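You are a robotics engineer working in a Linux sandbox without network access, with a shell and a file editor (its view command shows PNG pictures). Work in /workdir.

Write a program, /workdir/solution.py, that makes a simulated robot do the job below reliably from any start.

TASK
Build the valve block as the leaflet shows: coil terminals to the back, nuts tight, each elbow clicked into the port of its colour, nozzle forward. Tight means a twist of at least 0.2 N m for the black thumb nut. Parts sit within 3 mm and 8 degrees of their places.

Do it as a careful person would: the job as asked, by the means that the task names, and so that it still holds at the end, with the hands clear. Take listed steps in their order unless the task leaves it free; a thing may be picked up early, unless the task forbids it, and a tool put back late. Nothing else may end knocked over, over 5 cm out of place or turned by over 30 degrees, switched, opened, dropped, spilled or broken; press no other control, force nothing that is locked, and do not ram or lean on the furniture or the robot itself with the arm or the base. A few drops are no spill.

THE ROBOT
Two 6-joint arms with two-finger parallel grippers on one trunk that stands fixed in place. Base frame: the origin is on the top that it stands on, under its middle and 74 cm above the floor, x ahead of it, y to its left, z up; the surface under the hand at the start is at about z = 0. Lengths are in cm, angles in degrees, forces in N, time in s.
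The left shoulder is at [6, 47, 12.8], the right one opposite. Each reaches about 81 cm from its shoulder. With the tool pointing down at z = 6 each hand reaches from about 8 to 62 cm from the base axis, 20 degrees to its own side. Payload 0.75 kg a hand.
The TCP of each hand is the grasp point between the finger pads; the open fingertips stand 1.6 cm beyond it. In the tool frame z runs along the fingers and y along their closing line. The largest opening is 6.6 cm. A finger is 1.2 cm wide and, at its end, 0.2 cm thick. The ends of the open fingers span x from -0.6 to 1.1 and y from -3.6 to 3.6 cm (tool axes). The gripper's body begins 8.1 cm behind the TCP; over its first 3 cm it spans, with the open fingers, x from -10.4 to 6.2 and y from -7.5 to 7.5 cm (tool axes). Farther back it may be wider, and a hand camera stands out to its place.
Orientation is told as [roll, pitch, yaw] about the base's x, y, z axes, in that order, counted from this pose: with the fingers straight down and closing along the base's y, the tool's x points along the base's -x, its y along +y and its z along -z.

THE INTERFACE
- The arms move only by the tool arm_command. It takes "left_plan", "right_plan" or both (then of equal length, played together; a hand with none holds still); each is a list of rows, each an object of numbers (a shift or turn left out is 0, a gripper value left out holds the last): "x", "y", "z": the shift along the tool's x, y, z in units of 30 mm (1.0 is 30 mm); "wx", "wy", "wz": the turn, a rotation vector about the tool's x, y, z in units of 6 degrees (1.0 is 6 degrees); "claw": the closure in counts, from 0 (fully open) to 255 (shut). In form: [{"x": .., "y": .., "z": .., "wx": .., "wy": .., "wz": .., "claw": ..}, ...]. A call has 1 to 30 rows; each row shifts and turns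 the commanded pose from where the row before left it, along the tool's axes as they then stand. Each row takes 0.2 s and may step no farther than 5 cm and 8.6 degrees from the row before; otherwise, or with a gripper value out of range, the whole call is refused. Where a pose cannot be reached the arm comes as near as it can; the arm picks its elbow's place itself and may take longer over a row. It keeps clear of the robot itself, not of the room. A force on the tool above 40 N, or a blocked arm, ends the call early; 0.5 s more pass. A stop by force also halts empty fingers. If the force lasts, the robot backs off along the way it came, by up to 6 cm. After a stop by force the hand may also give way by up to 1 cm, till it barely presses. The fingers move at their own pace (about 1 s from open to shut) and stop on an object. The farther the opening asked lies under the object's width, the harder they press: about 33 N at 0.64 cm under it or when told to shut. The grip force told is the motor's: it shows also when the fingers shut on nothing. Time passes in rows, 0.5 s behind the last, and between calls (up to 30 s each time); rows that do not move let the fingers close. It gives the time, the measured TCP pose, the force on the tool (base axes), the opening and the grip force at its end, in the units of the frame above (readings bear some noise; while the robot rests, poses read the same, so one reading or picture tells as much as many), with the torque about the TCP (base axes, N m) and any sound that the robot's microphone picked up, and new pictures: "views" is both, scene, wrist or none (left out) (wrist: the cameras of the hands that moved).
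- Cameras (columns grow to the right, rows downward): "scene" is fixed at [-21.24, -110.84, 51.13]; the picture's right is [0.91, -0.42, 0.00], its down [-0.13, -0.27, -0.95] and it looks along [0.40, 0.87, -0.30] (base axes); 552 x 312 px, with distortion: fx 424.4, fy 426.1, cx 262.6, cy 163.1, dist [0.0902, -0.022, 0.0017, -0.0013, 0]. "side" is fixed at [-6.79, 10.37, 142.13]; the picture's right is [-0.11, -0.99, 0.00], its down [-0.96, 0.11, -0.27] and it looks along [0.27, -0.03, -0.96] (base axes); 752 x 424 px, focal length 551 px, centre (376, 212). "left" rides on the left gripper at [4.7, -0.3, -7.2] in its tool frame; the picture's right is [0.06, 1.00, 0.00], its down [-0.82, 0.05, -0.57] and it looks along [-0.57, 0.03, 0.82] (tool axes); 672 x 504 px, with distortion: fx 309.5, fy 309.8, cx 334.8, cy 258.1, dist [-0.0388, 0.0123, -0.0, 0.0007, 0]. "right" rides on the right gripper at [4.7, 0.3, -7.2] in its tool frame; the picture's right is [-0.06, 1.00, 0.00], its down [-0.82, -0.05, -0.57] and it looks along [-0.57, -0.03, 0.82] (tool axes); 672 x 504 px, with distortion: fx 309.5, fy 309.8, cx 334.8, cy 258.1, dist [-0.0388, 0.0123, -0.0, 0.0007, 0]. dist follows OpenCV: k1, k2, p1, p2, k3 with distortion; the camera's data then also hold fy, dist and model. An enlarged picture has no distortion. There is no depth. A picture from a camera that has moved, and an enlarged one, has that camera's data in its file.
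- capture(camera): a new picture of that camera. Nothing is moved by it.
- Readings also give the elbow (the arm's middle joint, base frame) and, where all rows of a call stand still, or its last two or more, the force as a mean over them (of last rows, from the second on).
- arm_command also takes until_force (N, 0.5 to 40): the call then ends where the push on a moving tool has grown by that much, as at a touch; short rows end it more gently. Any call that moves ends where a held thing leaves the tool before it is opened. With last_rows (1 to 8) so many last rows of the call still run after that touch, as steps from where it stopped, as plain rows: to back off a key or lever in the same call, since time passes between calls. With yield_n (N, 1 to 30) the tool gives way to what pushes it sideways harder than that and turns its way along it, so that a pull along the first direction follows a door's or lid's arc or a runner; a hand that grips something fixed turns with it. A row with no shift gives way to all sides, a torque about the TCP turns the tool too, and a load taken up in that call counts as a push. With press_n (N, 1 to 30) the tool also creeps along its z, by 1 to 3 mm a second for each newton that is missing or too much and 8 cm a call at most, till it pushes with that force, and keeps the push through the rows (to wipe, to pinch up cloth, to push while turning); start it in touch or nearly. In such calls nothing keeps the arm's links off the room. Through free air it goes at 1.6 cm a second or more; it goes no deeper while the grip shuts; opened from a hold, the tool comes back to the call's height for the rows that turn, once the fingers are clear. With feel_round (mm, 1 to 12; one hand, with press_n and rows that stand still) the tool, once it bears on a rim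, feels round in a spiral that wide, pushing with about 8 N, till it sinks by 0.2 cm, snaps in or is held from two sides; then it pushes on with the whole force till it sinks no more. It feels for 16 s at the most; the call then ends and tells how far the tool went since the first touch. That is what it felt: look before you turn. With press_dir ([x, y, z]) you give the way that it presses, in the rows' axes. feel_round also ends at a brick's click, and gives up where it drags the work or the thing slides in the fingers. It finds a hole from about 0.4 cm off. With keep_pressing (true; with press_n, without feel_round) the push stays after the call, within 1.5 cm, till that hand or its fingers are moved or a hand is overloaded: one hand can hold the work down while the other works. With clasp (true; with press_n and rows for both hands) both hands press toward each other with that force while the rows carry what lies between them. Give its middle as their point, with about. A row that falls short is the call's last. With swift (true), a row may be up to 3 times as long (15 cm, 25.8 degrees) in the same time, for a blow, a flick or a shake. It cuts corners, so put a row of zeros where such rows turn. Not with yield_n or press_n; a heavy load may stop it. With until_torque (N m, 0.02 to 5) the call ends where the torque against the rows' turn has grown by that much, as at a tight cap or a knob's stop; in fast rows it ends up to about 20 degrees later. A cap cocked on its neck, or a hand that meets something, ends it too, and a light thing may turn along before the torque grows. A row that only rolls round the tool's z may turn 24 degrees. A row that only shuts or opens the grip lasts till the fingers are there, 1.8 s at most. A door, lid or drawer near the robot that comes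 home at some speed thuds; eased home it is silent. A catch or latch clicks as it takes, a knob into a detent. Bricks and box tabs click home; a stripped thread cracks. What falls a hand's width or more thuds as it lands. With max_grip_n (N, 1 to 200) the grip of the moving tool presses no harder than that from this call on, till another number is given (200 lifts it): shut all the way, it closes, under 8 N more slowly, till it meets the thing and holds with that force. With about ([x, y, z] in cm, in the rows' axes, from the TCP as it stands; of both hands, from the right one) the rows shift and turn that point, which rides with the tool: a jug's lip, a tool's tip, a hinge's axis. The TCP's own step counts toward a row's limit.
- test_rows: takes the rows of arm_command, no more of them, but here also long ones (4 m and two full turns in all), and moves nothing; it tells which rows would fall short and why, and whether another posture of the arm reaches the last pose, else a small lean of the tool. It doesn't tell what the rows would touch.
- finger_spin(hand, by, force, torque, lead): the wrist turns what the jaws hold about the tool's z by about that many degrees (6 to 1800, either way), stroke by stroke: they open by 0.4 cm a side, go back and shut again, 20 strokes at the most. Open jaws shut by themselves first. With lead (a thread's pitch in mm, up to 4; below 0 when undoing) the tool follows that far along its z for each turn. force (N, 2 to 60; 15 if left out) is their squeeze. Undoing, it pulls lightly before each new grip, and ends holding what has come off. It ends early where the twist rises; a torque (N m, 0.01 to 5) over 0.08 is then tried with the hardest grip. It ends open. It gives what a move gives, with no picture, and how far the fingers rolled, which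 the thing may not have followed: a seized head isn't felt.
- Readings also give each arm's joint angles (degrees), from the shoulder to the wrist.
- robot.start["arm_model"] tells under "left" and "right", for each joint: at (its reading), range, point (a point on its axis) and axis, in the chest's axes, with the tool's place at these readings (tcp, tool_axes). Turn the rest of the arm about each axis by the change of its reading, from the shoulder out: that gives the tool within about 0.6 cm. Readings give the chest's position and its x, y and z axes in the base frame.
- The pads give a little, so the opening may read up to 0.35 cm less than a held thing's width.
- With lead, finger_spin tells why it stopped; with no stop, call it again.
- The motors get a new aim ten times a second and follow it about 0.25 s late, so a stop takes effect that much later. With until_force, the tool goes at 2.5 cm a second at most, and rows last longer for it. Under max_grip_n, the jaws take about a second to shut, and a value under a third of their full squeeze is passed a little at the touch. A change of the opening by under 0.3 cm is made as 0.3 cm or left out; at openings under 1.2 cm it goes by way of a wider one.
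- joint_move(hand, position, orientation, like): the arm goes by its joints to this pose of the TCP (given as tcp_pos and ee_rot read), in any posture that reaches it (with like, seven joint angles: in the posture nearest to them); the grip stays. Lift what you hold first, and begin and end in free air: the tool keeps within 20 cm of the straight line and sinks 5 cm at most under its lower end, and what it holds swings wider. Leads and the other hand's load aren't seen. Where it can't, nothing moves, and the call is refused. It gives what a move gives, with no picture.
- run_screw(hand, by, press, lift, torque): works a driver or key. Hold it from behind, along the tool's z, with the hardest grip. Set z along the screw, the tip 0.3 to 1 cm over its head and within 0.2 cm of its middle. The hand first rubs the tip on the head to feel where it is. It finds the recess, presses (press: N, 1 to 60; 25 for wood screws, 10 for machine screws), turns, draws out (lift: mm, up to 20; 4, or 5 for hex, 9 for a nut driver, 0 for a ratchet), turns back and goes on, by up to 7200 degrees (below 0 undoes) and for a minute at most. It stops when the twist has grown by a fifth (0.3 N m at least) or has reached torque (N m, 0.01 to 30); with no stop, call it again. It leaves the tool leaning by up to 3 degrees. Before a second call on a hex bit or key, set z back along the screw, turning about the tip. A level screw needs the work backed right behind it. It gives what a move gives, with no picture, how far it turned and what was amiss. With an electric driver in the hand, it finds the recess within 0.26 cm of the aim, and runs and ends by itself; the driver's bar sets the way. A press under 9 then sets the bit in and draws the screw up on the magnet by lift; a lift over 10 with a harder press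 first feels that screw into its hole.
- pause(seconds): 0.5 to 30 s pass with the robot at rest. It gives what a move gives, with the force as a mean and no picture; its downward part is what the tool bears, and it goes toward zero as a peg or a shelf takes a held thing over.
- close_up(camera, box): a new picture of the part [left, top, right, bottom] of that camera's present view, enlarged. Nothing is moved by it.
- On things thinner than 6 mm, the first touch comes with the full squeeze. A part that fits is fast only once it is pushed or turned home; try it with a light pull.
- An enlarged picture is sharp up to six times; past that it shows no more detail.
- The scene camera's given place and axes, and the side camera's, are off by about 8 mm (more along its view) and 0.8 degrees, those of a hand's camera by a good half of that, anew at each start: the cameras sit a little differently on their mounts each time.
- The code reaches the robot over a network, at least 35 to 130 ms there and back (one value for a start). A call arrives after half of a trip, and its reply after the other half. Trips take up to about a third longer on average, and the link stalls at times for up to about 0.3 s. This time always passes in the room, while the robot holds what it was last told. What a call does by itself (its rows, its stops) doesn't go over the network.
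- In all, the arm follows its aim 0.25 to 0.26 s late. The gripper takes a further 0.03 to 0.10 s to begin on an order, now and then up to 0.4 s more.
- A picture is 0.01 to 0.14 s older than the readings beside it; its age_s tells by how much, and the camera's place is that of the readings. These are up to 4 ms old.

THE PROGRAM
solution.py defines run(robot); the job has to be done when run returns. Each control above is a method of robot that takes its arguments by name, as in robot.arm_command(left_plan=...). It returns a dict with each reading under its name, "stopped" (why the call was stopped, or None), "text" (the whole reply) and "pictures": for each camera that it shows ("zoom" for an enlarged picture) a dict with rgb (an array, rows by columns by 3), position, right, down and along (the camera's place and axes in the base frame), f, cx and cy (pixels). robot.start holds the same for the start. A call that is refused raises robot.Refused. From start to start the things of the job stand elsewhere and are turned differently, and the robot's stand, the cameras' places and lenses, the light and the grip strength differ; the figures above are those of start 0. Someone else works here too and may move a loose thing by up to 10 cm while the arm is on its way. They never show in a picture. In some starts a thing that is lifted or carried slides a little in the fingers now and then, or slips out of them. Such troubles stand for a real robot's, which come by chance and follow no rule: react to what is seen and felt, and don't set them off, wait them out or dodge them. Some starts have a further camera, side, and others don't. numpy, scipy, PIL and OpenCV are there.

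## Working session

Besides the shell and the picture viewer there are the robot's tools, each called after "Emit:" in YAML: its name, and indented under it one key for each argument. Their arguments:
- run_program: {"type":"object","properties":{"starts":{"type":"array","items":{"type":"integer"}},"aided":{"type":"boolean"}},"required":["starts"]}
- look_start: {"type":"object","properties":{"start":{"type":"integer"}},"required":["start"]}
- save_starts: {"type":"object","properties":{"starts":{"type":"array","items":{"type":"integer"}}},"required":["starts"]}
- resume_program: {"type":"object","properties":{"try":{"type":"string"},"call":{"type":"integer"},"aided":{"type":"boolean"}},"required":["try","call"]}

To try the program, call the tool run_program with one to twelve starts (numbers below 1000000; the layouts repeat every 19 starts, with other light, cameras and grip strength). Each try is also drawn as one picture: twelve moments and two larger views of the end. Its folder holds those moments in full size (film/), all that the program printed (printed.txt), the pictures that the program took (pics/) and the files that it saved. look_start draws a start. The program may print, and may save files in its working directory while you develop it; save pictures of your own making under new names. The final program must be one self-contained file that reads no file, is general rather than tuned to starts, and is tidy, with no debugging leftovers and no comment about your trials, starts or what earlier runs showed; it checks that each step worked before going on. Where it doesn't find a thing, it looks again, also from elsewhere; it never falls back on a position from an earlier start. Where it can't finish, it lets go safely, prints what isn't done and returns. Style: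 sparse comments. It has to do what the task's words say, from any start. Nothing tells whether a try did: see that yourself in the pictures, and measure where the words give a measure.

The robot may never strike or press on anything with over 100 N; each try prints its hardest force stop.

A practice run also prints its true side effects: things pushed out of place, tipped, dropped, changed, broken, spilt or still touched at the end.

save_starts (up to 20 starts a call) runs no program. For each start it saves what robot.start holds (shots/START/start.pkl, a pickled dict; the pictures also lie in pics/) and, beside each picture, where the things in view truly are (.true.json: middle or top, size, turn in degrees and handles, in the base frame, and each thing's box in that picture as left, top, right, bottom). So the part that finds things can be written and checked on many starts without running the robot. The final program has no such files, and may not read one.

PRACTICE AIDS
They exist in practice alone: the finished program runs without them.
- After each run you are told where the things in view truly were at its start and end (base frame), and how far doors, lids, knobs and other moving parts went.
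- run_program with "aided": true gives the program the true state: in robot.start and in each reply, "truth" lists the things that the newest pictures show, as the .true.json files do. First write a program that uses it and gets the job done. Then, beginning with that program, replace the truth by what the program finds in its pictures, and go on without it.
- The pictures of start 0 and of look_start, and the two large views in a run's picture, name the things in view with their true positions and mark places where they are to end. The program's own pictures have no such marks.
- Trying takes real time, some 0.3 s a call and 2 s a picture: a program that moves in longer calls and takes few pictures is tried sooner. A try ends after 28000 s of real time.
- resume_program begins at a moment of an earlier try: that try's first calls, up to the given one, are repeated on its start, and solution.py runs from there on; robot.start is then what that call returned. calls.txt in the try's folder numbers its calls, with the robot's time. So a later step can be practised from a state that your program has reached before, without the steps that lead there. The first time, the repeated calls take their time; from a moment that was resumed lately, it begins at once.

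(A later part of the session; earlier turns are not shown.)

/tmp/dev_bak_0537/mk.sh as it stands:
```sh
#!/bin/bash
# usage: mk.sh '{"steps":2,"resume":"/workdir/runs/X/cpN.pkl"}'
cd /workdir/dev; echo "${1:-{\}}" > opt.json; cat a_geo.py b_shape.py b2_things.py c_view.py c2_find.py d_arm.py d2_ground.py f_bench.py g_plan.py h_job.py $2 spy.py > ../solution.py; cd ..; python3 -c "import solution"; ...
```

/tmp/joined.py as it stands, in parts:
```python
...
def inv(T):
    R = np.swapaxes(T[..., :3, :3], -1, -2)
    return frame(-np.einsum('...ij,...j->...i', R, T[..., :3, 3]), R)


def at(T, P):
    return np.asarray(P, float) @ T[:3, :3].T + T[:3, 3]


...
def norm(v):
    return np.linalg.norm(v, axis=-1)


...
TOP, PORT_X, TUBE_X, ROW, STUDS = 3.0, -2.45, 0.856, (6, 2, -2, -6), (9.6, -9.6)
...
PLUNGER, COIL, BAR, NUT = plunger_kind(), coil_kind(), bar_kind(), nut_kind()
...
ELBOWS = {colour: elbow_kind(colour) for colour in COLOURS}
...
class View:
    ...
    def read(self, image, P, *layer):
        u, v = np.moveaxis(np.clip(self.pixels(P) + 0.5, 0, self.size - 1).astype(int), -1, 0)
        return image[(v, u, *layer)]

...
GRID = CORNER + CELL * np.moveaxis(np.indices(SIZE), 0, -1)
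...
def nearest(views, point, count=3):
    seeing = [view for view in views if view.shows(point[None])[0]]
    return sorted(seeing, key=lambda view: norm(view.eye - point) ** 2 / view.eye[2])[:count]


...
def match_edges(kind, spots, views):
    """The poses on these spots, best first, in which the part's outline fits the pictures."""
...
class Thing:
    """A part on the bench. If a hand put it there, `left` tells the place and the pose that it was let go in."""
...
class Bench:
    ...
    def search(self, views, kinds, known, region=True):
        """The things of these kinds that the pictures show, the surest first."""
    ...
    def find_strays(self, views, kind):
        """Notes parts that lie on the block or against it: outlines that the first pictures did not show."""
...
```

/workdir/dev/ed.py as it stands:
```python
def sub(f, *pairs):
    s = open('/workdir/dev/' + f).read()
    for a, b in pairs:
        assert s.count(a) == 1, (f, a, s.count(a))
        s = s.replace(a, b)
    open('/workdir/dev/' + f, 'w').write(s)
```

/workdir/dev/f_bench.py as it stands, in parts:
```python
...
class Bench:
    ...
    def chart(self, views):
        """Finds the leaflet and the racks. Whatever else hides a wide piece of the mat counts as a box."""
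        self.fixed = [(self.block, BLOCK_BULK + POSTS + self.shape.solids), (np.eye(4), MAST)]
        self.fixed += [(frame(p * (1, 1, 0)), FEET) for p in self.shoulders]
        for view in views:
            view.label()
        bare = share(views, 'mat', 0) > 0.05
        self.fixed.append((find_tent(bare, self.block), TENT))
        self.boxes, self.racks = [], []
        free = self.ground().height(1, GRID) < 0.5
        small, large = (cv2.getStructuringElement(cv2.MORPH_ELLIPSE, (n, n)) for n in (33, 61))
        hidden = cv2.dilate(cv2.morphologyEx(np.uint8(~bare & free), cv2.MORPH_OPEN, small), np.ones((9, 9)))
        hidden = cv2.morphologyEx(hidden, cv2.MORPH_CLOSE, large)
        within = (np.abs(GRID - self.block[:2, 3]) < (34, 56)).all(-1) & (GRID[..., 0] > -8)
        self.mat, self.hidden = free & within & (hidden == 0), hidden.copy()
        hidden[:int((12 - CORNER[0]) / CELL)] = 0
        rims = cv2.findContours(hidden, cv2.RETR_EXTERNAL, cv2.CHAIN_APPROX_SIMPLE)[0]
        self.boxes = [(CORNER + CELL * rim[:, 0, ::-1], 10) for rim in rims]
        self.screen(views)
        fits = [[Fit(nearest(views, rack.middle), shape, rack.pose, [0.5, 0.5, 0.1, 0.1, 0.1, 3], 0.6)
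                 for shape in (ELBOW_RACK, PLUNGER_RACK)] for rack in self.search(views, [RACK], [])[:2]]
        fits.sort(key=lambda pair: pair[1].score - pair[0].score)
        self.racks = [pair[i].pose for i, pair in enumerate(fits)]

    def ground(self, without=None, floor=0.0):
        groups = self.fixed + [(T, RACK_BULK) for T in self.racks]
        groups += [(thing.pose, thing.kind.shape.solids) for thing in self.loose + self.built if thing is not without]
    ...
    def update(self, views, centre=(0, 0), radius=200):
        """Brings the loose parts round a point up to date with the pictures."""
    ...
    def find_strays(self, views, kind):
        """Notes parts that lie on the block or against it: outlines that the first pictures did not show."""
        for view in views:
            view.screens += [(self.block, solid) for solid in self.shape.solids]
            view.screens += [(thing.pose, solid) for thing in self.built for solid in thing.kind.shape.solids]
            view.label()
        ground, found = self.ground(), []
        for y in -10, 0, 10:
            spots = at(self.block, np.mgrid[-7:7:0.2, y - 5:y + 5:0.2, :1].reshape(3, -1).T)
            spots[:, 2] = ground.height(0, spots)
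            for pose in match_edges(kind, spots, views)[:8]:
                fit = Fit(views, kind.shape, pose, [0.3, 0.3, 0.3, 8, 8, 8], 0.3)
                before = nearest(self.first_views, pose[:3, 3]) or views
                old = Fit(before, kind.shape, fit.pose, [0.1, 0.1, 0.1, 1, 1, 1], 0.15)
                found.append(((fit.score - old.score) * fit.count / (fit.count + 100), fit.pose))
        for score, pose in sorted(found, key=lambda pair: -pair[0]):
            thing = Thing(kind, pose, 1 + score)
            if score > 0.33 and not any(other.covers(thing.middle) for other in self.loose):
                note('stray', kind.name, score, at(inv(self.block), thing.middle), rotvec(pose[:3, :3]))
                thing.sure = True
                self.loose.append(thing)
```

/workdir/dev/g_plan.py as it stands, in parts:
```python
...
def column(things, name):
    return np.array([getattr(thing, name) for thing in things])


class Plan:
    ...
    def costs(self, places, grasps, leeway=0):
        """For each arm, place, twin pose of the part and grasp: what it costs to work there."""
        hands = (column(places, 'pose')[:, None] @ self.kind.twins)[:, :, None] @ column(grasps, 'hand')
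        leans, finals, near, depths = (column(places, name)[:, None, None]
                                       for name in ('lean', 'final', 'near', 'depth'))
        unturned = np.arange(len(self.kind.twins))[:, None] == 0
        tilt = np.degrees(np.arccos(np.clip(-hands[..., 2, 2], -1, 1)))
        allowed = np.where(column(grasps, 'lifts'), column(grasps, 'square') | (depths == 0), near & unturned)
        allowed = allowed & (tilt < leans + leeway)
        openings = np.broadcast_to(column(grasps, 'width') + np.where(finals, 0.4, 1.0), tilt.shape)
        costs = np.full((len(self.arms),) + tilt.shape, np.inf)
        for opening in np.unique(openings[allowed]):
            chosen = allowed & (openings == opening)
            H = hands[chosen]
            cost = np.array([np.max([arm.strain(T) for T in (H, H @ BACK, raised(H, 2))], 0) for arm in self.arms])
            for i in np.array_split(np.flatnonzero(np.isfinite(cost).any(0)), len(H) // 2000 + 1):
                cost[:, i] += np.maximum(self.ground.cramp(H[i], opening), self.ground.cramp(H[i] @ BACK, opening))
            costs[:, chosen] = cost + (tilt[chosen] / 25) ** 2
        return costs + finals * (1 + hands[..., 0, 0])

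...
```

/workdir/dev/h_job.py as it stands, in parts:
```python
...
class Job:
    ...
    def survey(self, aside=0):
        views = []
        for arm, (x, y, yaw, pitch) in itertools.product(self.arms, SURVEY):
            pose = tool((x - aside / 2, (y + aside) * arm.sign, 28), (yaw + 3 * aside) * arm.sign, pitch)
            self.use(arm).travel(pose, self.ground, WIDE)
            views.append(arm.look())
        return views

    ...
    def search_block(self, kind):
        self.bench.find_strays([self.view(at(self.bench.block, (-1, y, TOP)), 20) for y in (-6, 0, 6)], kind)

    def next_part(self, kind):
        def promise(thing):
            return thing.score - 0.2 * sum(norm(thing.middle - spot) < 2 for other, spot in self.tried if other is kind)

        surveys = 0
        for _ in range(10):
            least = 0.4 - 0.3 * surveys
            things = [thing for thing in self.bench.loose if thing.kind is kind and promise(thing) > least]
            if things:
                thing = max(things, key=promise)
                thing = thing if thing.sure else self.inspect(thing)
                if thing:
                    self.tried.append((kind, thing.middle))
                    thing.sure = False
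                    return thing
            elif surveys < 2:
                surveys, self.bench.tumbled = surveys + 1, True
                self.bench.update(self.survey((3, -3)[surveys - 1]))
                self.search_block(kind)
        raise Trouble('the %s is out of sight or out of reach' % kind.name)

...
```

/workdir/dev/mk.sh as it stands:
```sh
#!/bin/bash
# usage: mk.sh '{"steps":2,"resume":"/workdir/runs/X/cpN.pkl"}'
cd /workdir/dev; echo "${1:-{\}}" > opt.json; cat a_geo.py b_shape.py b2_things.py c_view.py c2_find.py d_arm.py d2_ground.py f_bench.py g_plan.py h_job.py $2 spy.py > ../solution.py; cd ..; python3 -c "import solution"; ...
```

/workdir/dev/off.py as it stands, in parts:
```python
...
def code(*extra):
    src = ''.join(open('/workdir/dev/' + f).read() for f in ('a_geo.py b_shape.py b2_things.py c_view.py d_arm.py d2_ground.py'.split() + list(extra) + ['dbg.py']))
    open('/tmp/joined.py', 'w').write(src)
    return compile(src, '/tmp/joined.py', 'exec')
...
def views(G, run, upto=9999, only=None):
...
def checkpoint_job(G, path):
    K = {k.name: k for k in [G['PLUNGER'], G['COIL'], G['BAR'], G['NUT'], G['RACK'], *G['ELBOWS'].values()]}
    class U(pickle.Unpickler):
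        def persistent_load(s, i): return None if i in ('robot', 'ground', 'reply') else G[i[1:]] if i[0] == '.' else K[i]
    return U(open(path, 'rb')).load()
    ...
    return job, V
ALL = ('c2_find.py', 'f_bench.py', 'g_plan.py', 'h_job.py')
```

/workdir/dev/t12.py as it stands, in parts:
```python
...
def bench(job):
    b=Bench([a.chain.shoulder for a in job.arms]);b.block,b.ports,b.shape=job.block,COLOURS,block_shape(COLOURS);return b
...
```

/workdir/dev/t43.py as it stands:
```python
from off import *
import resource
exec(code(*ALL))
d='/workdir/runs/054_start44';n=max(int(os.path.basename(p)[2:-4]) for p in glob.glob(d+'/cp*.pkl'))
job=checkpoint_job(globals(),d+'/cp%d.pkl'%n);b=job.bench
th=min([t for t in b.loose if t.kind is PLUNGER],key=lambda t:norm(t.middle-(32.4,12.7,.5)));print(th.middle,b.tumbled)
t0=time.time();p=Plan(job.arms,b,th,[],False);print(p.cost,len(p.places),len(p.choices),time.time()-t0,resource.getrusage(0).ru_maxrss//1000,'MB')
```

```bash
cd /workdir/dev; cat > /tmp/e1.py <<'EOF'
from ed import sub
sub('g_plan.py',
("""        hands = (column(places, 'pose')[:, None] @ self.kind.twins)[:, :, None] @ column(grasps, 'hand')
""","""        if len(places) > 20:
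            return np.hstack([self.costs(places[i:i + 20], grasps, leeway) for i in range(0, len(places), 20)])
        hands = (column(places, 'pose')[:, None] @ self.kind.twins)[:, :, None] @ column(grasps, 'hand')
"""))
EOF
PYTHONPATH=. python3 /tmp/e1.py; python3 t43.py; cat b2_things.py
```

```text
[32.48 12.76  0.5 ] True
26.285404794820806 342 230 32.43970799446106 212 MB


# ---------------------------------------------------------------- the things on the bench

TOP, PORT_X, TUBE_X, ROW, STUDS = 3.0, -2.45, 0.856, (6, 2, -2, -6), (9.6, -9.6)
NUT_START, NUT_OPEN = 7.4, 4.4
NUT_GRIP = 7.95  # pads at this height hold the knob all the way down the thread
COLOURS = 'red', 'yellow', 'green', 'blue'
TIP, WIDE = 1.6, 6.62  # the fingertips' place along the tool, and their widest opening
PAD, BACK = np.array([0.3, 0, TIP - 0.5]), frame((0, 0, -3))


def block_shape(ports):
    solids = [lathe([(0.736, 0), (0.736, 2.64), (0.68, 2.7)], 'yellow', frame((TUBE_X, y, TOP))) for y in ROW]
    for y in STUDS:
        solids += [lathe(profile, 'any', frame((TUBE_X, y, 0)))
                   for profile in ([(0.7, TOP), (0.7, 5.8)], [(0.3, 5.8), (0.3, 8.3), (0.22, 8.4)])]
    marks = [(loop((PORT_X, y, TOP), r), ink) for y, colour in zip(ROW, ports)
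             for r, ink in ((1.041, colour), (0.565, 'any'))]
    return Shape(solids, marks, 0.2)


BLOCK_BULK = [box((-5.1, 4), (-13.8, 13.8), (0, 1)), box((-4.8, 3.8), (-12.3, 12.3), (0, 1.9)),
              box((-3.9, 3.2), (-11.7, 11.7), (0, TOP)), box((3, 5.4), (-0.7, 0.7), (0, 2.3))]
RACK_BULK = [box((-1.55, 1.55), (-8.25, 8.25), (0, 1.8)), box((-1.5, 1.5), (-9.9, 9.9), (0, 0.9))]
TENT = [box((z / 2.8 - 0.9, 18.9 - z / 2.8), (-21.2, 21.2), (0, z + 1.5)) for z in np.arange(0, 26, 1.5)]
MAST = [lathe([(r, 0), (r, z)], T=frame((x, 0, 0)))
        for x, r, z in ((0, 4.9, 7.5), (0, 3.3, 12), (-0.7, 2.2, 18), (-3.2, 2.2, 27), (-7.5, 3.5, 60))]
FEET = [lathe([(r, 0), (r, z)]) for r, z in ((11.5, 2), (8, 10), (5.5, 25))] + [box((-21, -5), (-7, 7), (0, 7))]
POSTS = [box((27, 60), y, (0, 70)) for y in ((54, 90), (-90, -54))]
HOLES = np.array([(0, y, 1.9) for y in (6.6, 2.2, -2.2, -6.6)])


class Grasp:
    """The hand's pose on a part. Some can only drag it; some are not square to its sides and only serve to shift it."""

    def __init__(self, kind, hand, width, cost, lifts=True, square=True):
        self.kind, self.hand, self.width, self.cost, self.lifts, self.square = kind, hand, width, cost, lifts, square

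    @property
    def hold(self):
        return inv(self.hand)


class Look:
    """How a part shows in colour when it lies in one of some rests; the last patch is the one to search for."""

    def __init__(self, patches, rests=((rz(0), 0),), turns=range(0, 360, 15), below=0.0):
        self.patches, self.turns = patches, turns
        self.points = np.vstack([P for P, _ in patches])
        middle = (self.points.min(0) + self.points.max(0)) / 2
        self.radius, self.spread = norm(self.points - middle).max(), np.ptp(patches[-1][0], axis=0).max() / 4
        poses = [frame(R=R) @ frame(-middle) for R, _ in rests]
        self.rests = [(raised(T, -at(T, self.points)[:, 2].min()), odd) for T, (_, odd) in zip(poses, rests)]
        self.height = at(self.rests[0][0], self.points)[:, 2].max() - below


class Kind:
    """A part's shape, its usual and its fallen look, and where it can be pinched."""

    def __init__(self, name, count, shape, looks, pinches=(), folds=1, white=None):
        self.name, self.count, self.shape, self.looks, self.white = name, count, shape, looks, white
        self.points, self.radius = looks[0].points, looks[0].radius
        self.middle = (self.points.min(0) + self.points.max(0)) / 2
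        self.twins = frame(R=rz(np.arange(folds) * 360 / folds))
        self.grasps = [Grasp(self, frame(centre, R @ ry(tilt) @ rz(flip)) @ frame(-pad), *rest)
                       for centre, R, pad, *rest in pinches
                       for tilt in (175, 185, *range(0, 360, 10)) for flip in (0, 180)]

    def whiteness(self, view, pose):
        return 0 if self.white is None else view.read(view.rgb, at(pose, self.white)).min(1).mean() / 255


def plunger_kind():
    body = lathe([(0.5, 0.45), (0.5, 2.68), (0.435, 2.75)])
    tip, top = lathe([(0.34, 0), (0.5, 0.2), (0.5, 0.45)], 'dark'), loop((0, 0, 2.75), 0.435)
    shape = Shape([body, tip], [(top, 'any'), (loop((0, 0, 2.68), 0.5), 'grey')], 0.05)
    upright = Look([(np.vstack([tip.points, body.points]), ''), (top, 'grey light')], turns=[0])
    lying = Look([(tip.points, 'dark'), (body.points, ''), (body.points * (0.6, 0.6, 1), 'grey light')],
                 [(ry(90), 0.1)], below=0.1)
    return Kind('plunger', 4, shape, [upright, lying],
                [((0, 0, 2.15), rz(0), PAD, 1, 0), ((0, 0, 2.15), rz(0), PAD + (0, 0, 0.3), 1, 2)], folds=24)


def coil_kind():
    flanges = [box((-1.4, 1.4), (-1.4, 1.4), z, 'dark', 0.14, 0.05) for z in ((0, 0.2), (2.6, 2.8))]
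    body = box((-1.28, 1.28), (-1.28, 1.28), (0.2, 2.6), 'orange', 0.22)
    terminal = box((1.3, 1.9), (-0.8, 0.8), (1.7, 2.7), 'light')
    face = (loop((0, 0, 1.4), 0.795), 'dark'), (oblong((-1.35, 1.35), (-1.35, 1.35), 1.4, 0.1), 'light')
    marks = [(P * (1, s, s) + (0, 0, 1.4), ink) for s in (1, -1) for P, ink in face]
    label = oblong((0.94, 1.84), (-0.75, 0.75), 1.29) @ ry(-90).T
    patches = [(body.points, 'orange red wood dark grey'), (terminal.points, 'light wood yellow')]
    patches += [(flange.points, 'dark grey orange red') for flange in flanges]
    sides = [(flange.points, 'dark grey') for flange in flanges]
    sides += [patches[1], (label, 'light grey wood'), (body.points, 'orange red')]
    lying = Look(sides, [(R, 0.03) for R in (rx(90), rx(-90), ry(-90), ry(73.6))], below=0.3)
    return Kind('coil', 4, Shape(flanges + [body, terminal], marks + [(label, 'light')]), [Look(patches), lying],
                [((0, 0, 2.3), rz(0), PAD, 2.8, 0), ((0.25, 0, 2.2), rz(90), PAD, 3.3, 4)],
                white=oblong((1.55, 1.75), (-0.5, 0.5), 2.7, 0.05))


def bar_kind():
    body = box((-1.1, 1.1), (-10.8, 10.8), (0, 0.9), 'any', 0.25, 0.04)
    top = oblong((-1.06, 1.06), (-10.76, 10.76), 0.9, 0.25)
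    marks = [(loop((0, y, 0.9), 0.355 if y in STUDS else 0.5), 'dark') for y in STUDS + ROW]
    look = Look([(body.points, ''), (top, 'light grey dark')], turns=range(0, 180, 3))
    return Kind('bar', 1, Shape([body], marks + [(top, 'grey')], 0.15), [look],
                [((0, y, 0.65), rz(90), PAD, 2.2, abs(y) / 3, abs(y) < 4) for y in (0, 3, -3, 6, -6, 9, -9)], folds=2)


def nut_kind():
    rim = loop((0, 0, 1.5), 1.385 - 0.13 * np.abs(np.sin(np.arange(96) * np.pi / 12)) ** 1.4, 96)
    knob, hub = Solid(np.vstack([rim, rim - (0, 0, 1.03)]), 'dark'), loop((0, 0, 0), 0.7)
    look = Look([(np.vstack([knob.points, hub]), ''), (rim, 'dark grey')], turns=(0, 15, 30))
    return Kind('nut', 2, Shape([knob], [(rim, 'grey'), (loop((0, 0, 1.5), 0.355), 'dark')], 0.08), [look],
                [((0, 0, 1.1), rz(22.5), PAD * (0, 0, 1), 2.6, 0)], folds=8)


def elbow_kind(colour):
    nozzle = frame((0, 0, 1.1), ry(-90))
    solids = [box((-0.8, 0.8), (-0.8, 0.8), (0, 1.9), colour, 0.25, 0.25),
              lathe([(0.29, -1.4), (0.4, -1.25), (0.4, 0.1)], colour)]
    solids += [lathe(profile, colour, nozzle) for profile in (
        [(0.32, 0.7), (0.32, 1.4)], [(0.41, 1.3), (0.32, 1.8)], [(0.41, 1.8), (0.275, 2.4)])]
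    look = Look([(solid.points, colour) for solid in solids[::-1]],
                [(rx(90), 0), (rx(-90), 0), (ry(90), 0.08), (rx(180), 0.12)], below=0.3)
    return Kind(colour + ' elbow', 1, Shape(solids, step=0.08), [look], [
        ((0, 0, 1), rz(0), PAD, 1.6, 0), ((-0.8, 0, 1.1), rz(90), PAD, 3.2, 0.5), ((0, 0, 0.25), rx(90), PAD, 3.3, 1)])


def rack_shape(pitch, bore, top):
    holes = [(loop((0, k * pitch, top), bore), 'dark') for k in (-1.5, -0.5, 0.5, 1.5)]
    return Shape([], holes + [(oblong((-1.52, 1.52), (-1.5 * pitch - 1.68, 1.5 * pitch + 1.68), top), 'any')])


PLUNGER, COIL, BAR, NUT = plunger_kind(), coil_kind(), bar_kind(), nut_kind()
ELBOW_RACK, PLUNGER_RACK = rack_shape(4.4, 0.43, 1.8), rack_shape(4.2, 0.56, 1.4)
RACK = Kind('rack', 2, ELBOW_RACK,
            [Look([(RACK_BULK[0].points, ''), (ELBOW_RACK.marks[-1][0], 'wood')], turns=range(0, 180, 5))])
ELBOWS = {colour: elbow_kind(colour) for colour in COLOURS}


def fingers(opening):
    return [Solid(np.vstack([oblong((-0.2, 0.82), (0, 0.16), TIP), oblong((-1.83, 1.74), (0.445, 2.2), -3.05)])
                  * (1, s, 1) + (0, s * opening / 2, 0), 'dark') for s in (1, -1)]


def finger_roots(opening):
    return [Solid(np.vstack([oblong((-1.9, 1.8), (0.4, 2.3), -3), oblong((-2.6, 2.6), (0.5, 5.5), -4.2),
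                             oblong((-2.6, 3.4), (0.5, 5.5), -7)]) * (1, s, 1) + (0, s * opening / 2, 0))
            for s in (1, -1)]


def hand_points(opening):
    """Points on the fingers, and on the rest of the hand."""
    half = opening / 2
    tips = [(x, s * (half + y), TIP - d) for s in (1, -1) for d in (0, 0.5, 1, 1.7, 2.6, 3.6, 4.6)
            for x in np.linspace(-0.22 - 0.35 * d, 0.8 + 0.2 * d, 3) for y in (0.1 * d, 0.16 + 0.42 * d)]
    body = [(x, s * (half + y), -5) for s in (1, -1) for x in (-2.4, 0.4, 3.3) for y in (0.5, 2.2, 4)]
    body += [(x, y, -8.1) for x in (-2.2, 2.2) for y in np.linspace(-7.5, 7.5, 9)]
    body += [(x, y, z) for y in (-2.4, -0.8, 0.8, 2.4) for x, z in (
        (4, -7.3), (5.5, -7.3), (6.3, -8.4), (-5, -10), (-8, -9.8), (-10.6, -9.4), (-11.4, -12.3))]
    return np.array(tips), np.vstack([body] + [loop((0, 0, z), 4.5, 10) for z in (-13, -18, -23)])
```

```bash
cd /workdir; cat sl.sh; for s in 41 42 43 44 45 46 47 48; do echo "== $s"; grep -E "DROPPED|LANDED|stray|TROUBLE|NOT DONE|built|gone" runs/054_start$s/printed.txt | cut -c1-170 | head -40; done
```

```text
#!/bin/bash
# sl.sh run from to pattern width
awk -v a=$2 -v b=$3 '{n=($1=="#")?$2:$1; if (n>=a && n<=b) print}' /workdir/runs/$1*/spy.txt | grep -E "${4:-#}" | sed -E 's/advance>//; s/arm_command //; s/>play>play//; s/follow>follow//; s/np.float64//g; s/  +/ /g; s/; the commanded pose is now the measured one//' | cut -c1-${5:-200}
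== 41
793 calls; 21 events: 189 drop plunger; 207 no grasp brings plunger to its seat; 211 no grasp brings plunger to its seat; 214 gone; 220 gone; 791 NOT DONE gave up on plun
== 42
1454 calls; 12 events: 161 drop plunger; 917 drop blue elbow; 932 no grasp brings blue elbow to its seat; 936 no grasp brings blue elbow to its seat; 993 no grasp brings 
== 43
1090 calls; 37 events: 164 drop plunger; 207 no grasp brings plunger to its seat; 211 no grasp brings plunger to its seat; 265 gone; 274 no grasp brings plunger to its se
== 44
== 45
1528 calls; 23 events: 103 drop plunger; 198 no grasp brings plunger to its seat; 203 gone; 210 no grasp brings plunger to its seat; 214 no grasp brings plunger to its se
== 46
1003 calls; 10 events: 129 drop plunger; 418 drop bar; 469 STUCK; 516 drop nut; 732 nut does not get tight; 1000 NOT DONE nut does not get tight
== 47
The valve block is built.
1190 calls; 14 events: 165 drop plunger; 182 no grasp brings plunger to its seat; 185 gone; 227 gone; 233 gone; 1020 green elbow is not where it was put
== 48
The valve block is built.
```

```bash
cd /workdir; for s in 41 42 43 45 46 47 48; do echo "== $s"; grep -E "# .*(DROPPED|LANDED|stray|TROUBLE|NOT DONE|gone)" runs/054_start$s/spy.txt | sed -E 's/np.float64//g; s/  +/ /g' | cut -c1-150 | awk '!(/no grasp/ && c++>3)' | head -22; done
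```

```text
== 41
 # 188 DROPPED plunger [ 1.77 -3.04 7.2 ]
 # 189 LANDED plunger [ 1.72 -2.93 4.4 ] tilt 0 yaw -29.0
 # 189 TROUBLE drop plunger
 # 207 TROUBLE no grasp brings the plunger to its seat
 # 211 TROUBLE no grasp brings the plunger to its seat
 # 214 gone plunger [47.68 21.48 1.38]
 # 220 gone plunger [51.28 18.72 0.5 ]
 # 227 TROUBLE no grasp brings the plunger to its seat
 # 282 TROUBLE no grasp brings the plunger to its seat
 # 508 stray plunger 0.38 [-4.32 8.47 2.3 ] [-67.69 56.96 64.21]
 # 511 gone plunger [36.74 18.49 2.3 ]
 # 517 gone plunger [51.64 18.8 0.5 ]
 # 675 stray plunger 0.37 [-4.3 -8.53 2.4 ] [ 61.69 54.36 -67.26]
 # 686 TROUBLE the fingers did not get the plunger
 # 689 gone plunger [36.79 1.48 2.4 ]
 # 791 stray plunger 0.35 [-4.32 -8.82 2.13] [ 54.46 78.36 -87.09]
== 42
 # 160 DROPPED plunger [3.31 0.09 7.2 ]
 # 161 LANDED plunger [5.98 3.76 0.5 ] tilt 90 yaw -119.0
 # 161 TROUBLE drop plunger
 # 916 DROPPED blue elbow [-1.75 -8.07 5.9 ]
 # 917 LANDED blue elbow [-7.52 -7.14 1.7 ] tilt 180 yaw -100.0
 # 917 TROUBLE drop blue elbow
 # 932 TROUBLE no grasp brings the blue elbow to its seat
 # 936 TROUBLE no grasp brings the blue elbow to its seat
 # 993 TROUBLE no grasp brings the blue elbow to its seat
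 # 1050 TROUBLE no grasp brings the blue elbow to its seat
 # 1256 TROUBLE the blue elbow is out of sight or out of reach
 # 1354 TROUBLE the blue elbow is out of sight or out of reach
 # 1452 TROUBLE the blue elbow is out of sight or out of reach
 # 1452 TROUBLE gave up on the blue elbow: the blue elbow is out of sight or out of reach
 # 1452 NOT DONE gave up on the blue elbow: the blue elbow is out of sight or out of reach
== 43
 # 163 DROPPED plunger [2.74 1.06 7.2 ]
 # 164 LANDED plunger [8.46 1.11 1.4 ] tilt 91 yaw -92.0
 # 164 TROUBLE drop plunger
 # 207 TROUBLE no grasp brings the plunger to its seat
 # 211 TROUBLE no grasp brings the plunger to its seat
 # 265 gone plunger [ 40.56 -44.12 1.38]
 # 274 TROUBLE no grasp brings the plunger to its seat
 # 328 gone plunger [ 40.64 -44.12 1.38]
 # 345 TROUBLE the fingers did not get the plunger
 # 401 gone plunger [ 40.64 -44.2 1.38]
 # 409 gone plunger [24.96 20.28 0.5 ]
 # 416 TROUBLE no grasp brings the plunger to its seat
 # 470 gone plunger [ 40.64 -44.2 1.38]
 # 478 gone plunger [24.96 20.36 0.5 ]
 # 484 gone plunger [11. 23.04 0.5 ]
 # 490 gone plunger [24.88 20.48 0.5 ]
 # 500 gone plunger [10.92 22.08 0.5 ]
 # 557 gone plunger [ 40.64 -44.12 1.38]
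 # 565 gone plunger [24.42 19.55 0.39]
 # 571 gone plunger [11.04 22.88 0.5 ]
 # 632 gone plunger [ 40.64 -44.2 1.38]
 # 642 TROUBLE the plunger is not where it was
== 45
 # 102 DROPPED plunger [-0.2 6.2 7.2]
 # 103 LANDED plunger [-0.88 4.78 3.5 ] tilt 90 yaw -16.0
 # 103 TROUBLE drop plunger
 # 198 TROUBLE no grasp brings the plunger to its seat
 # 203 gone plunger [ 46.04 -48.04 1.38]
 # 210 TROUBLE no grasp brings the plunger to its seat
 # 214 TROUBLE no grasp brings the plunger to its seat
 # 218 gone plunger [41.96 0.92 1.38]
 # 229 gone plunger [43.84 -3.2 0.5 ]
 # 236 TROUBLE no grasp brings the plunger to its seat
 # 291 stray plunger 0.52 [-0.88 4.73 3.53] [ 75.4 61.02 -85.97]
 # 503 gone bar [19.16 -0.06 0.45]
 # 526 DROPPED bar [-1.24 -0.54 9.9 ]
 # 527 LANDED bar [-2.79 -0.41 3.5 ] tilt 180 yaw -88.0
 # 527 TROUBLE drop bar
 # 644 TROUBLE the bar is out of sight or out of reach
 # 742 TROUBLE the bar is out of sight or out of reach
 # 840 TROUBLE the bar is out of sight or out of reach
 # 938 TROUBLE the bar is out of sight or out of reach
 # 1036 TROUBLE the bar is out of sight or out of reach
 # 1134 TROUBLE the bar is out of sight or out of reach
 # 1232 TROUBLE the bar is out of sight or out of reach
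== 46
 # 128 DROPPED plunger [-1.16 5.74 7.2 ]
 # 129 LANDED plunger [ 8.87 10.27 0.5 ] tilt 90 yaw -55.0
 # 129 TROUBLE drop plunger
 # 417 DROPPED bar [-1.41 2.52 9.9 ]
 # 418 LANDED bar [-3.24 2.69 3.5 ] tilt 180 yaw -91.0
 # 418 TROUBLE drop bar
 # 437 stray bar 0.4 [-3.2 2.7 3.44] [-0.22 -2.23 -0.68]
 # 515 DROPPED nut [ 0.14 -14.14 9.9 ]
 # 516 TROUBLE drop nut
 # 732 TROUBLE the nut does not get tight
 # 815 TROUBLE the nut does not get tight
 # 908 TROUBLE the nut does not get tight
 # 1000 TROUBLE the nut does not get tight
 # 1000 TROUBLE the nut does not get tight
 # 1000 NOT DONE the nut does not get tight
== 47
 # 164 DROPPED plunger [-2.93 -2.22 7.2 ]
 # 165 LANDED plunger [-3.33 -2.25 4.4 ] tilt 0 yaw 81.0
 # 165 TROUBLE drop plunger
 # 182 stray plunger 0.37 [-4.33 -8.82 2.27] [ 62.02 77.49 -78.96]
 # 182 TROUBLE no grasp brings the plunger to its seat
 # 185 gone plunger [ 21.92 -13.87 2.27]
 # 227 gone plunger [ 31.88 -23. 1.38]
 # 233 gone plunger [ 32.64 -23.48 0.5 ]
 # 239 gone plunger [ 32.56 -23.48 0.5 ]
 # 245 gone plunger [ 32.56 -23.48 0.5 ]
 # 251 gone plunger [ 32.56 -23.4 0.5 ]
 # 257 gone plunger [ 32.56 -23.48 0.5 ]
 # 263 gone plunger [ 32.6 -23.52 0.5 ]
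 # 315 stray plunger 0.37 [-3.17 -2.46 4.33] [-0.02 -0.13 2.69]
 # 476 TROUBLE the coil slipped out of the fingers
 # 870 DROPPED yellow elbow [-2.14 0.93 5.9 ]
 # 871 LANDED yellow elbow [-2.72 0.64 4.7 ] tilt 0 yaw -81.0
 # 871 TROUBLE drop yellow elbow
 # 891 stray yellow elbow 0.59 [-2.64 0.6 4.59] [ 1.57 3.27 10.32]
 # 983 DROPPED green elbow [-1.54 -4.68 5.9 ]
 # 984 LANDED green elbow [-10.53 -3.63 1.6 ] tilt 90 yaw -134.0
 # 984 TROUBLE drop green elbow
== 48
 # 102 DROPPED plunger [-1.21 7.61 7.2 ]
 # 103 LANDED plunger [-1.1 7.84 4.4 ] tilt 0 yaw 122.0
 # 103 TROUBLE drop plunger
 # 213 TROUBLE no grasp brings the plunger to its seat
 # 217 TROUBLE no grasp brings the plunger to its seat
 # 266 stray plunger 0.43 [-0.97 7.73 4.29] [ 1.54 -1.11 -1.94]
 # 422 DROPPED coil [-0.14 -4.99 7.2 ]
 # 423 LANDED coil [-2.78 -5.35 4.7 ] tilt 90 yaw -118.0
 # 423 TROUBLE drop coil
 # 446 stray coil 0.5 [-2.64 -5.37 4.66] [-21.83 -87.67 -21.37]
 # 524 DROPPED bar [-0.36 -0.03 9.9 ]
 # 525 LANDED bar [-3.45 -0.04 3.5 ] tilt 180 yaw -98.0
 # 525 TROUBLE drop bar
 # 544 stray bar 0.36 [-3.32 -0.04 3.45] [ -4.72 0.57 171.97]
```

```bash
cd /workdir; for r in 049 050 051 052 053 054; do ls -d --time-style=+%H:%M -l runs/${r}_* | awk '{print $6, $7}' | sort | sed -n '1p;$p'; done; df -h /workdir | tail -1; grep -l "slipped" runs/0[345]*/spy.txt | wc -l; ls -d runs/0[345]* | wc -l
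```

```text
09:34 runs/049_start1
09:34 runs/049_start1
09:45 runs/050_start11
10:28 runs/050_start12
10:49 runs/051_start100
10:56 runs/051_start102
11:01 runs/052_start102
11:01 runs/052_start102
11:25 runs/053_start102
11:25 runs/053_start102
11:32 runs/054_start44
12:35 runs/054_start45
/dev/vda        252G   22G   60G  27% /
3
96
```

```bash
cd /workdir; for f in $(grep -l "slipped" runs/0[2345]*/spy.txt); do echo "== $f"; grep -E -B0 "TROUBLE.*slipped" $f | cut -c1-120; done; cat dev/t42.py | head -60
```

```text
== runs/033_start0/spy.txt
   # 206 TROUBLE the coil slipped out of the fingers
== runs/038_start0/spy.txt
   # 154 TROUBLE the plunger slipped out of the fingers
== runs/054_start47/spy.txt
   # 476 TROUBLE the coil slipped out of the fingers
from off import *
import re as _re
exec(code(*ALL,'c3_stray.py'))
K={k.name:k for k in [PLUNGER,COIL,BAR,NUT,*ELBOWS.values()]}
def cases(run):
    d='/workdir/runs/'+run;past=[];global REF;REF=survey(globals(),run+'/')[1]
    for l in open(d+'/spy.txt'):
        m=_re.search(r'LANDED (.*?) \[(\d+), (\d+), (\d+)\] from \[.*?\] at \[(.*?)\] tilt (\d+) yaw (\S+)',l)
        if not m: continue
        kind=K[m[1]];ns=[int(m[i]) for i in (2,3,4)];p=np.array(m[5].split(),float)
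        job=checkpoint_job(globals(),d+'/drop%d.pkl'%ns[0]);past.append((kind,p,int(m[6])))
        if abs(p[0])>7 or abs(p[1])>15: continue
        V=views(globals(),run+'/',ns[2],ns)
        yield job,kind,[V[n] for n in ns],ns,list(past)
def find(bench,kind,vs):
    screens=[(bench.block,s) for s in bench.shape.solids]+[(t.pose,s) for t in bench.built for s in t.kind.shape.solids]
    for v in vs:
        v.screens=v.screens+screens;v.label();v.labels[[0,-1]]=0;v.labels[:,[0,-1]]=0
    ground=bench.ground();poses=[]
    for y in (-10,0,10):
        spots=at(bench.block,list(itertools.product(np.arange(-7,7,.2),np.arange(y-5,y+5,.2),[0])))
        spots[:,2]=ground.height(0,spots)
        poses+=edge_match(kind,vs,spots)[:6]
    fits=[Fit(vs,kind.shape,T,[.3,.3,.3,8,8,8],.3) for T in poses]
    for f in fits:
        f.ref=Fit(nearest(REF,f.pose[:3,3]),kind.shape,f.pose,[.1,.1,.1,1,1,1],.15).score
    return sorted(fits,key=lambda f:-(f.score-f.ref)*f.count/(f.count+100))
if __name__=='__main__':
  for run in sys.argv[1:]:
    for job,kind,vs,ns,past in cases(run):
        _,p,tilt=past[-1]
        if abs(p[0])>7 or abs(p[1])>15: continue
        t0=time.time();b=job.bench;fits=find(b,kind,vs)
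        def err(f): return min(norm(at(inv(b.block),at(f.pose,kind.middle))-q) for k,q,_ in past if k is kind)
        good=[f for f in fits if err(f)<.8];bad=[f for f in fits if err(f)>=.8]
        print(run[4:],ns[0],kind.name,p.round(1),tilt,'| best err %.1f'%err(fits[0]),'good',['%.2f-%.2f/%d t%d'%(f.score,f.ref,f.count,np.degrees(np.arccos(f.pose[2,2]))) for f in good[:1]],'bad',['%.2f-%.2f/%d'%(f.score,f.ref,f.count) for f in bad[:1]],'%.0fs'%(time.time()-t0),flush=True)
        for f in fits[:1]:
            im=[]
            for v in vs[1:2]:
                a=np.ascontiguousarray(v.raw).copy();P=at(f.pose,kind.shape.edges(at(inv(f.pose),v.eye))[0])
                for u in v.pixels(P[v.shows(P)]): cv2.circle(a,tuple(np.round(u*16).astype(int).tolist()),8,(255,0,255),-1,cv2.LINE_AA,4)
                cv2.imwrite('/tmp/s_%s_%d.png'%(run[9:],ns[0]),a[...,::-1])
```

```bash
cd /workdir/dev; cat > /tmp/e1.py <<'EOF'
from ed import sub
sub('f_bench.py',
("""        self.racks = [pair[i].pose for i, pair in enumerate(fits)]
""","""        self.racks = [pair[i].pose for i, pair in enumerate(fits)]
        for T, end in itertools.product(self.racks, (-9, 9)):  # a rack's bolts look like plungers
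            self.mat &= norm(GRID - at(T, (0, end, 0))[:2]) > 1.3
"""),
("""            for pose in match_edges(kind, spots, views)[:8]:
""","""            for pose in match_edges(kind, spots[(spots[:, 2] < 0.5) | (spots[:, 2] > TOP - 0.5)], views)[:8]:
"""))
sub('h_job.py',
("""        surveys = 0
        for _ in range(10):
            least = 0.4 - 0.3 * surveys
            things = [thing for thing in self.bench.loose if thing.kind is kind and promise(thing) > least]
""","""        searches = [3, None, -3]
        for _ in range(12):
            least = 0.2 * len(searches) - 0.2
            things = [thing for thing in self.bench.loose if thing.kind is kind and promise(thing) > least]
"""),
("""            elif surveys < 2:
                surveys, self.bench.tumbled = surveys + 1, True
                self.bench.update(self.survey((3, -3)[surveys - 1]))
                self.search_block(kind)
""","""            elif searches:
                aside, self.bench.tumbled = searches.pop(0), True
                if aside:
                    self.bench.update(self.survey(aside))
                else:
                    self.search_block(kind)
"""))
EOF
PYTHONPATH=. python3 /tmp/e1.py; cat off.py; ls ../runs | grep -E "^05[23]"; grep -E "search_block|find_strays" ../runs/054_start45/spy.txt | head -20
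```

```text
"""Offline helpers: load the code and recorded data."""
import glob, json, pickle, sys, os, time
def code(*extra):
    src = ''.join(open('/workdir/dev/' + f).read() for f in ('a_geo.py b_shape.py b2_things.py c_view.py d_arm.py d2_ground.py'.split() + list(extra) + ['dbg.py']))
    open('/tmp/joined.py', 'w').write(src)
    return compile(src, '/tmp/joined.py', 'exec')
def folder(s):
    return '/workdir/runs/%03d_start%d/' % (14 if s == 0 else 15 if s < 10 else 16, s)
def truth(s):
    T = {}
    for f in glob.glob('/workdir/shots/%d/pics/*.true.json' % s):
        for t in json.load(open(f))['things']:
            T[(t['name'], tuple(t['centre']))] = t
    return [T[k] for k in sorted(T)]
class Fake:
    def __init__(self, s):
        self.start = pickle.load(open(folder(s) + 'spy.pkl', 'rb'))[2]
def logs(s):
    return pickle.load(open(folder(s) + 'log.pkl', 'rb'))
def note(*a): print('  #', *a)
def world(G, s, tags=('survey', 'cal', 'fingers')):
    C = pickle.load(open('/workdir/dev/cal.pkl', 'rb'))[s]
    job = G['Job'](Fake(s)); job.block = C['block']; job.ports = G['COLOURS']; arms = {a.side: a for a in job.arms}; job.views = []
    for a in job.arms: a.errors, a.tip = C['errors'][a.side]
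    for l in logs(s):
        if l['tag'] in tags:
            v = G['View'](l['pic']); v.q, v.opening, v.arm, v.tag = l['q'], l['opening'], arms[l['side']], l['tag']; job.views.append(v.arm.register(v))
    return job
def views(G, run, upto=9999, only=None):
    f = open(sorted(glob.glob('/workdir/runs/%s*' % run.rstrip('/')))[0] + '/views.pkl', 'rb'); out = {}
    while True:
        try: l = pickle.load(f)
        except EOFError: return out
        if l["n"] > upto: return out
        if only is not None and l['n'] not in only: continue
        if 'fits' in l: out[l['n']].fits = l['fits']; continue
        import cv2
        T = l['pose']; v = G['View'](dict(rgb=cv2.imdecode(l['jpg'], 1), f=l['f'], cx=l['centre'][0], cy=l['centre'][1], position=T[:3, 3], right=T[:3, 0], down=T[:3, 1], along=T[:3, 2]))
        v.hand, v.opening, v.q, v.side = l['hand'], l['opening'], l['q'], l['side']
        v.screens = [(v.hand, s) for s in G['fingers'](v.opening) + G['finger_roots'](v.opening)]; out[l['n']] = v
def checkpoint_job(G, path):
    K = {k.name: k for k in [G['PLUNGER'], G['COIL'], G['BAR'], G['NUT'], G['RACK'], *G['ELBOWS'].values()]}
    class U(pickle.Unpickler):
        def persistent_load(s, i): return None if i in ('robot', 'ground', 'reply') else G[i[1:]] if i[0] == '.' else K[i]
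    return U(open(path, 'rb')).load()
def survey(G, run, upto=None):
    """The job of a run after its survey, and the views of that survey."""
    d = sorted(glob.glob('/workdir/runs/%s*' % run.rstrip('/')))[0]
    n = min(int(os.path.basename(p)[2:-4]) for p in glob.glob(d + '/cp*.pkl'))
    job = checkpoint_job(G, d + '/cp%d.pkl' % n); arms = {a.side: a for a in job.arms}
    V = [v for k, v in views(G, run, n).items() if k <= n]
    for v in V: v.arm = arms[v.side]; v.arm.register(v)
    return job, V
ALL = ('c2_find.py', 'f_bench.py', 'g_plan.py', 'h_job.py')
052_start102
053_start102
281 None build>fit_all>attempt>advance>next_part>search_block>view>travel>route test_rows {'right_plan': 9} every row is in reach
282 560.7 build>fit_all>attempt>advance>next_part>search_block>view>travel>follow>follow>play>play arm_command {'right_plan': 15} [31.12, -6.02, 15.07] [-2.1, 16.0, 38.3] [-5.0, -7.0, -1.9] 6.61 
283 None build>fit_all>attempt>advance>next_part>search_block>view>look>look capture {'camera': 'right'} 
284 None build>fit_all>attempt>advance>next_part>search_block>view>travel>route test_rows {'right_plan': 9} every row is in reach
285 564.0 build>fit_all>attempt>advance>next_part>search_block>view>travel>follow>follow>play>play arm_command {'right_plan': 8} [32.0, -3.33, 13.63] [12.5, 16.0, 18.8] [5.9, 7.1, 1.1] 6.61 
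286 None build>fit_all>attempt>advance>next_part>search_block>view>look>look capture {'camera': 'right'} 
287 None build>fit_all>attempt>advance>next_part>search_block>view>use>park>travel>route test_rows {'right_plan': 9} every row is in reach
288 569.4 build>fit_all>attempt>advance>next_part>search_block>view>use>park>travel>follow>follow>play>play arm_command {'right_plan': 19} [23.58, -38.65, 28.19] [-0.7, -0.3, -0.8] [1.1, 2.1, 2.2] 6.61 
289 None build>fit_all>attempt>advance>next_part>search_block>view>travel>route test_rows {'left_plan': 9} every row is in reach
290 574.1 build>fit_all>attempt>advance>next_part>search_block>view>travel>follow>follow>play>play arm_command {'left_plan': 18} [30.17, 5.01, 13.58] [-0.4, 14.3, -62.5] [-3.3, 4.2, -1.2] 6.61 
291 None build>fit_all>attempt>advance>next_part>search_block>view>look>look capture {'camera': 'left'} 
536 None build>fit_all>attempt>recover>search_block>view>travel>route test_rows {'right_plan': 9} every row is in reach
537 1091.0 build>fit_all>attempt>recover>search_block>view>travel>follow>follow>play>play arm_command {'right_plan': 8} [31.34, -6.25, 15.44] [-2.1, 15.4, 38.3] [-5.1, -7.9, -2.8] 6.61 
538 None build>fit_all>attempt>recover>search_block>view>look>look capture {'camera': 'right'} 
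539 None build>fit_all>attempt>recover>search_block>view>travel>route test_rows {'right_plan': 9} every row is in reach
540 1094.4 build>fit_all>attempt>recover>search_block>view>travel>follow>follow>play>play arm_command {'right_plan': 8} [32.21, -3.52, 14.25] [12.8, 15.3, 18.8] [5.4, 6.9, 0.4] 6.61 
541 None build>fit_all>attempt>recover>search_block>view>look>look capture {'camera': 'right'} 
542 None build>fit_all>attempt>recover>search_block>view>use>park>travel>route test_rows {'right_plan': 9} every row is in reach
543 1099.7 build>fit_all>attempt>recover>search_block>view>use>park>travel>follow>follow>play>play arm_command {'right_plan': 19} [23.62, -38.85, 28.03] [-0.5, -0.4, -1.4] [2.4, 1.6, 1.9] 6.61 
544 None build>fit_all>attempt>recover>search_block>view>travel>route test_rows {'left_plan': 9} every row is in reach
```

```bash
cd /workdir/dev; cat > t44.py <<'EOF'
from off import *
import re as _re
src=''.join(open('/workdir/dev/'+f).read() for f in ALL).replace("        for score, pose in sorted(found, key=lambda pair: -pair[0]):\n            thing = Thing(kind, pose, 1 + score)","        self.found=sorted(found, key=lambda pair: -pair[0])\n        for score, pose in []:\n            thing = Thing(kind, pose, 1 + score)")
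open('/workdir/dev/tmp_all.py','w').write(src)
exec(code('tmp_all.py'))
K={k.name:k for k in [PLUNGER,COIL,BAR,NUT,*ELBOWS.values()]}
for run in sys.argv[1:]:
    d='/workdir/runs/'+run;L=open(d+'/spy.txt').read().split('\n');caps=[];kind=None;land=None;groups=[]
    for l in L:
        m=_re.search(r'DROPPED (.*?) \[',l)
        if m: kind=K[m[1]];land=None
        m=_re.search(r'LANDED (.*?) \[(.*?)\] tilt (\d+)',l)
        if m: land=(np.array(m[2].split(),float),int(m[3]))
        if 'search_block>view>look>look' in l:
            caps.append(int(l.split()[0]))
            if len(caps)==3: groups.append((caps,kind,land));caps=[]
    REF=survey(globals(),run+'/')[1];seen={}
    for caps,kind,land in groups:
        seen[kind]=seen.get(kind,0)+1
        if seen[kind]>2: continue
        n=max(k for k in (int(os.path.basename(p)[2:-4]) for p in glob.glob(d+'/cp*.pkl')) if k<caps[0])
        job=checkpoint_job(globals(),d+'/cp%d.pkl'%n);b=job.bench;b.first_views=nearest(REF,b.block[:3,3],12)
        V=views(globals(),run+'/',caps[2],caps);b.find_strays([V[k] for k in caps],kind)
        out=[]
        for s,T in b.found:
            p=at(inv(b.block),at(T,kind.middle))
            if all(norm(p-q)>1 for _,q in out): out.append((s,p))
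        print(run[4:],caps[0],kind.name,land and (land[0].round(1),land[1]),'|',' '.join('%.2f%s'%(s,p.round(1)) for s,p in out[:3]),flush=True)
EOF
(python3 t44.py 054_start41 054_start42 054_start43 054_start45 > /tmp/o1.txt 2>&1 &  python3 t44.py 054_start46 054_start47 054_start48 > /tmp/o2.txt 2>&1; wait); cat /tmp/o1.txt /tmp/o2.txt
```

```text
start41 270 plunger (array([ 1.7, -2.9,  4.4]), 0) | 0.27[-2.9 -5.8  3.4] 0.26[-2.5 -5.4  4.3] 0.23[ 1.5 -2.6  3.5]
start41 331 plunger (array([ 1.7, -2.9,  4.4]), 0) | 0.28[ 1.5 -2.7  3.6] 0.26[-2.5 -2.   4.4] 0.25[-2.5  5.8  3.6]
start42 979 blue elbow (array([-7.5, -7.1,  1.7]), 180) | 0.12[-3.  -6.6  4.4] 0.10[-0.2 -2.   7.3] 0.06[1.8 7.8 4.5]
start42 1036 blue elbow (array([-7.5, -7.1,  1.7]), 180) | 0.18[-2.9 -6.7  4.4] 0.11[-2.  -5.4  4.2] 0.11[-3.1  7.9  4.3]
start43 252 plunger (array([8.5, 1.1, 1.4]), 91) | 0.23[-2.5 -5.6  3.6] 0.23[ 2.  -9.1  3.6] 0.22[-7.   8.8  0.5]
start43 315 plunger (array([8.5, 1.1, 1.4]), 91) | 0.20[-2.9 -2.1  3.3] 0.17[-2.5 -5.8  3.6] 0.16[ 2.8 -9.3  3.5]
start45 283 plunger (array([-0.9,  4.8,  3.5]), 90) | 0.52[-0.9  4.7  3.5] 0.27[0.4 4.  3.5] 0.24[-2.4 -6.1  4.3]
start45 538 bar (array([-2.8, -0.4,  3.5]), 180) | 0.22[-2.9  5.1  3.2] 0.20[-2.7 -0.4  3.4] 0.12[ -6.9 -12.4   0.3]
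start45 587 bar (array([-2.8, -0.4,  3.5]), 180) | 0.20[-2.9  5.2  3.1] 0.14[-2.7 -0.5  3.4] 0.09[-2.3 -5.5  3.1]
start46 431 bar (array([-3.2,  2.7,  3.5]), 180) | 0.40[-3.2  2.7  3.4] 0.29[-3.1  6.2  3.5] 0.26[-3.4  5.2  2.7]
start47 176 plunger (array([-3.3, -2.2,  4.4]), 0) | 0.29[-3.2 -2.4  4.3] 0.23[ 3.1 -8.8  3.4] 0.18[-2.4 -1.7  3.5]
start47 309 plunger (array([-3.3, -2.2,  4.4]), 0) | 0.37[-3.2 -2.5  4.3] 0.25[-2.2  5.3  4.2] 0.22[-2.5 -6.1  4.3]
start47 885 yellow elbow (array([-2.7,  0.6,  4.7]), 0) | 0.59[-2.6  0.6  4.6] 0.51[-1.   0.9  4.6] 0.14[2.3 9.  4.2]
start48 258 plunger (array([-1.1,  7.8,  4.4]), 0) | 0.43[-1.   7.7  4.3] 0.25[ 2.1 -9.1  3.6] 0.25[1.4 4.9 3.2]
start48 438 coil (array([-2.8, -5.4,  4.7]), 90) | 0.50[-2.6 -5.4  4.6] 0.18[ 0.1 -0.1  4.6] 0.08[-2.5  6.2  4.5]
start48 536 bar (array([-3.4, -0. ,  3.5]), 180) | 0.36[-3.3 -0.   3.5] 0.23[-2.6  5.   3.5] 0.23[-5.2 -8.7  0.4]
```

```bash
cd /workdir/dev; rm -f tmp_all.py; ./mk.sh '{}'; cd ..; python3 -c "import ast;ast.parse(open('solution.py').read());print('ok')"
```

```text
ok
```

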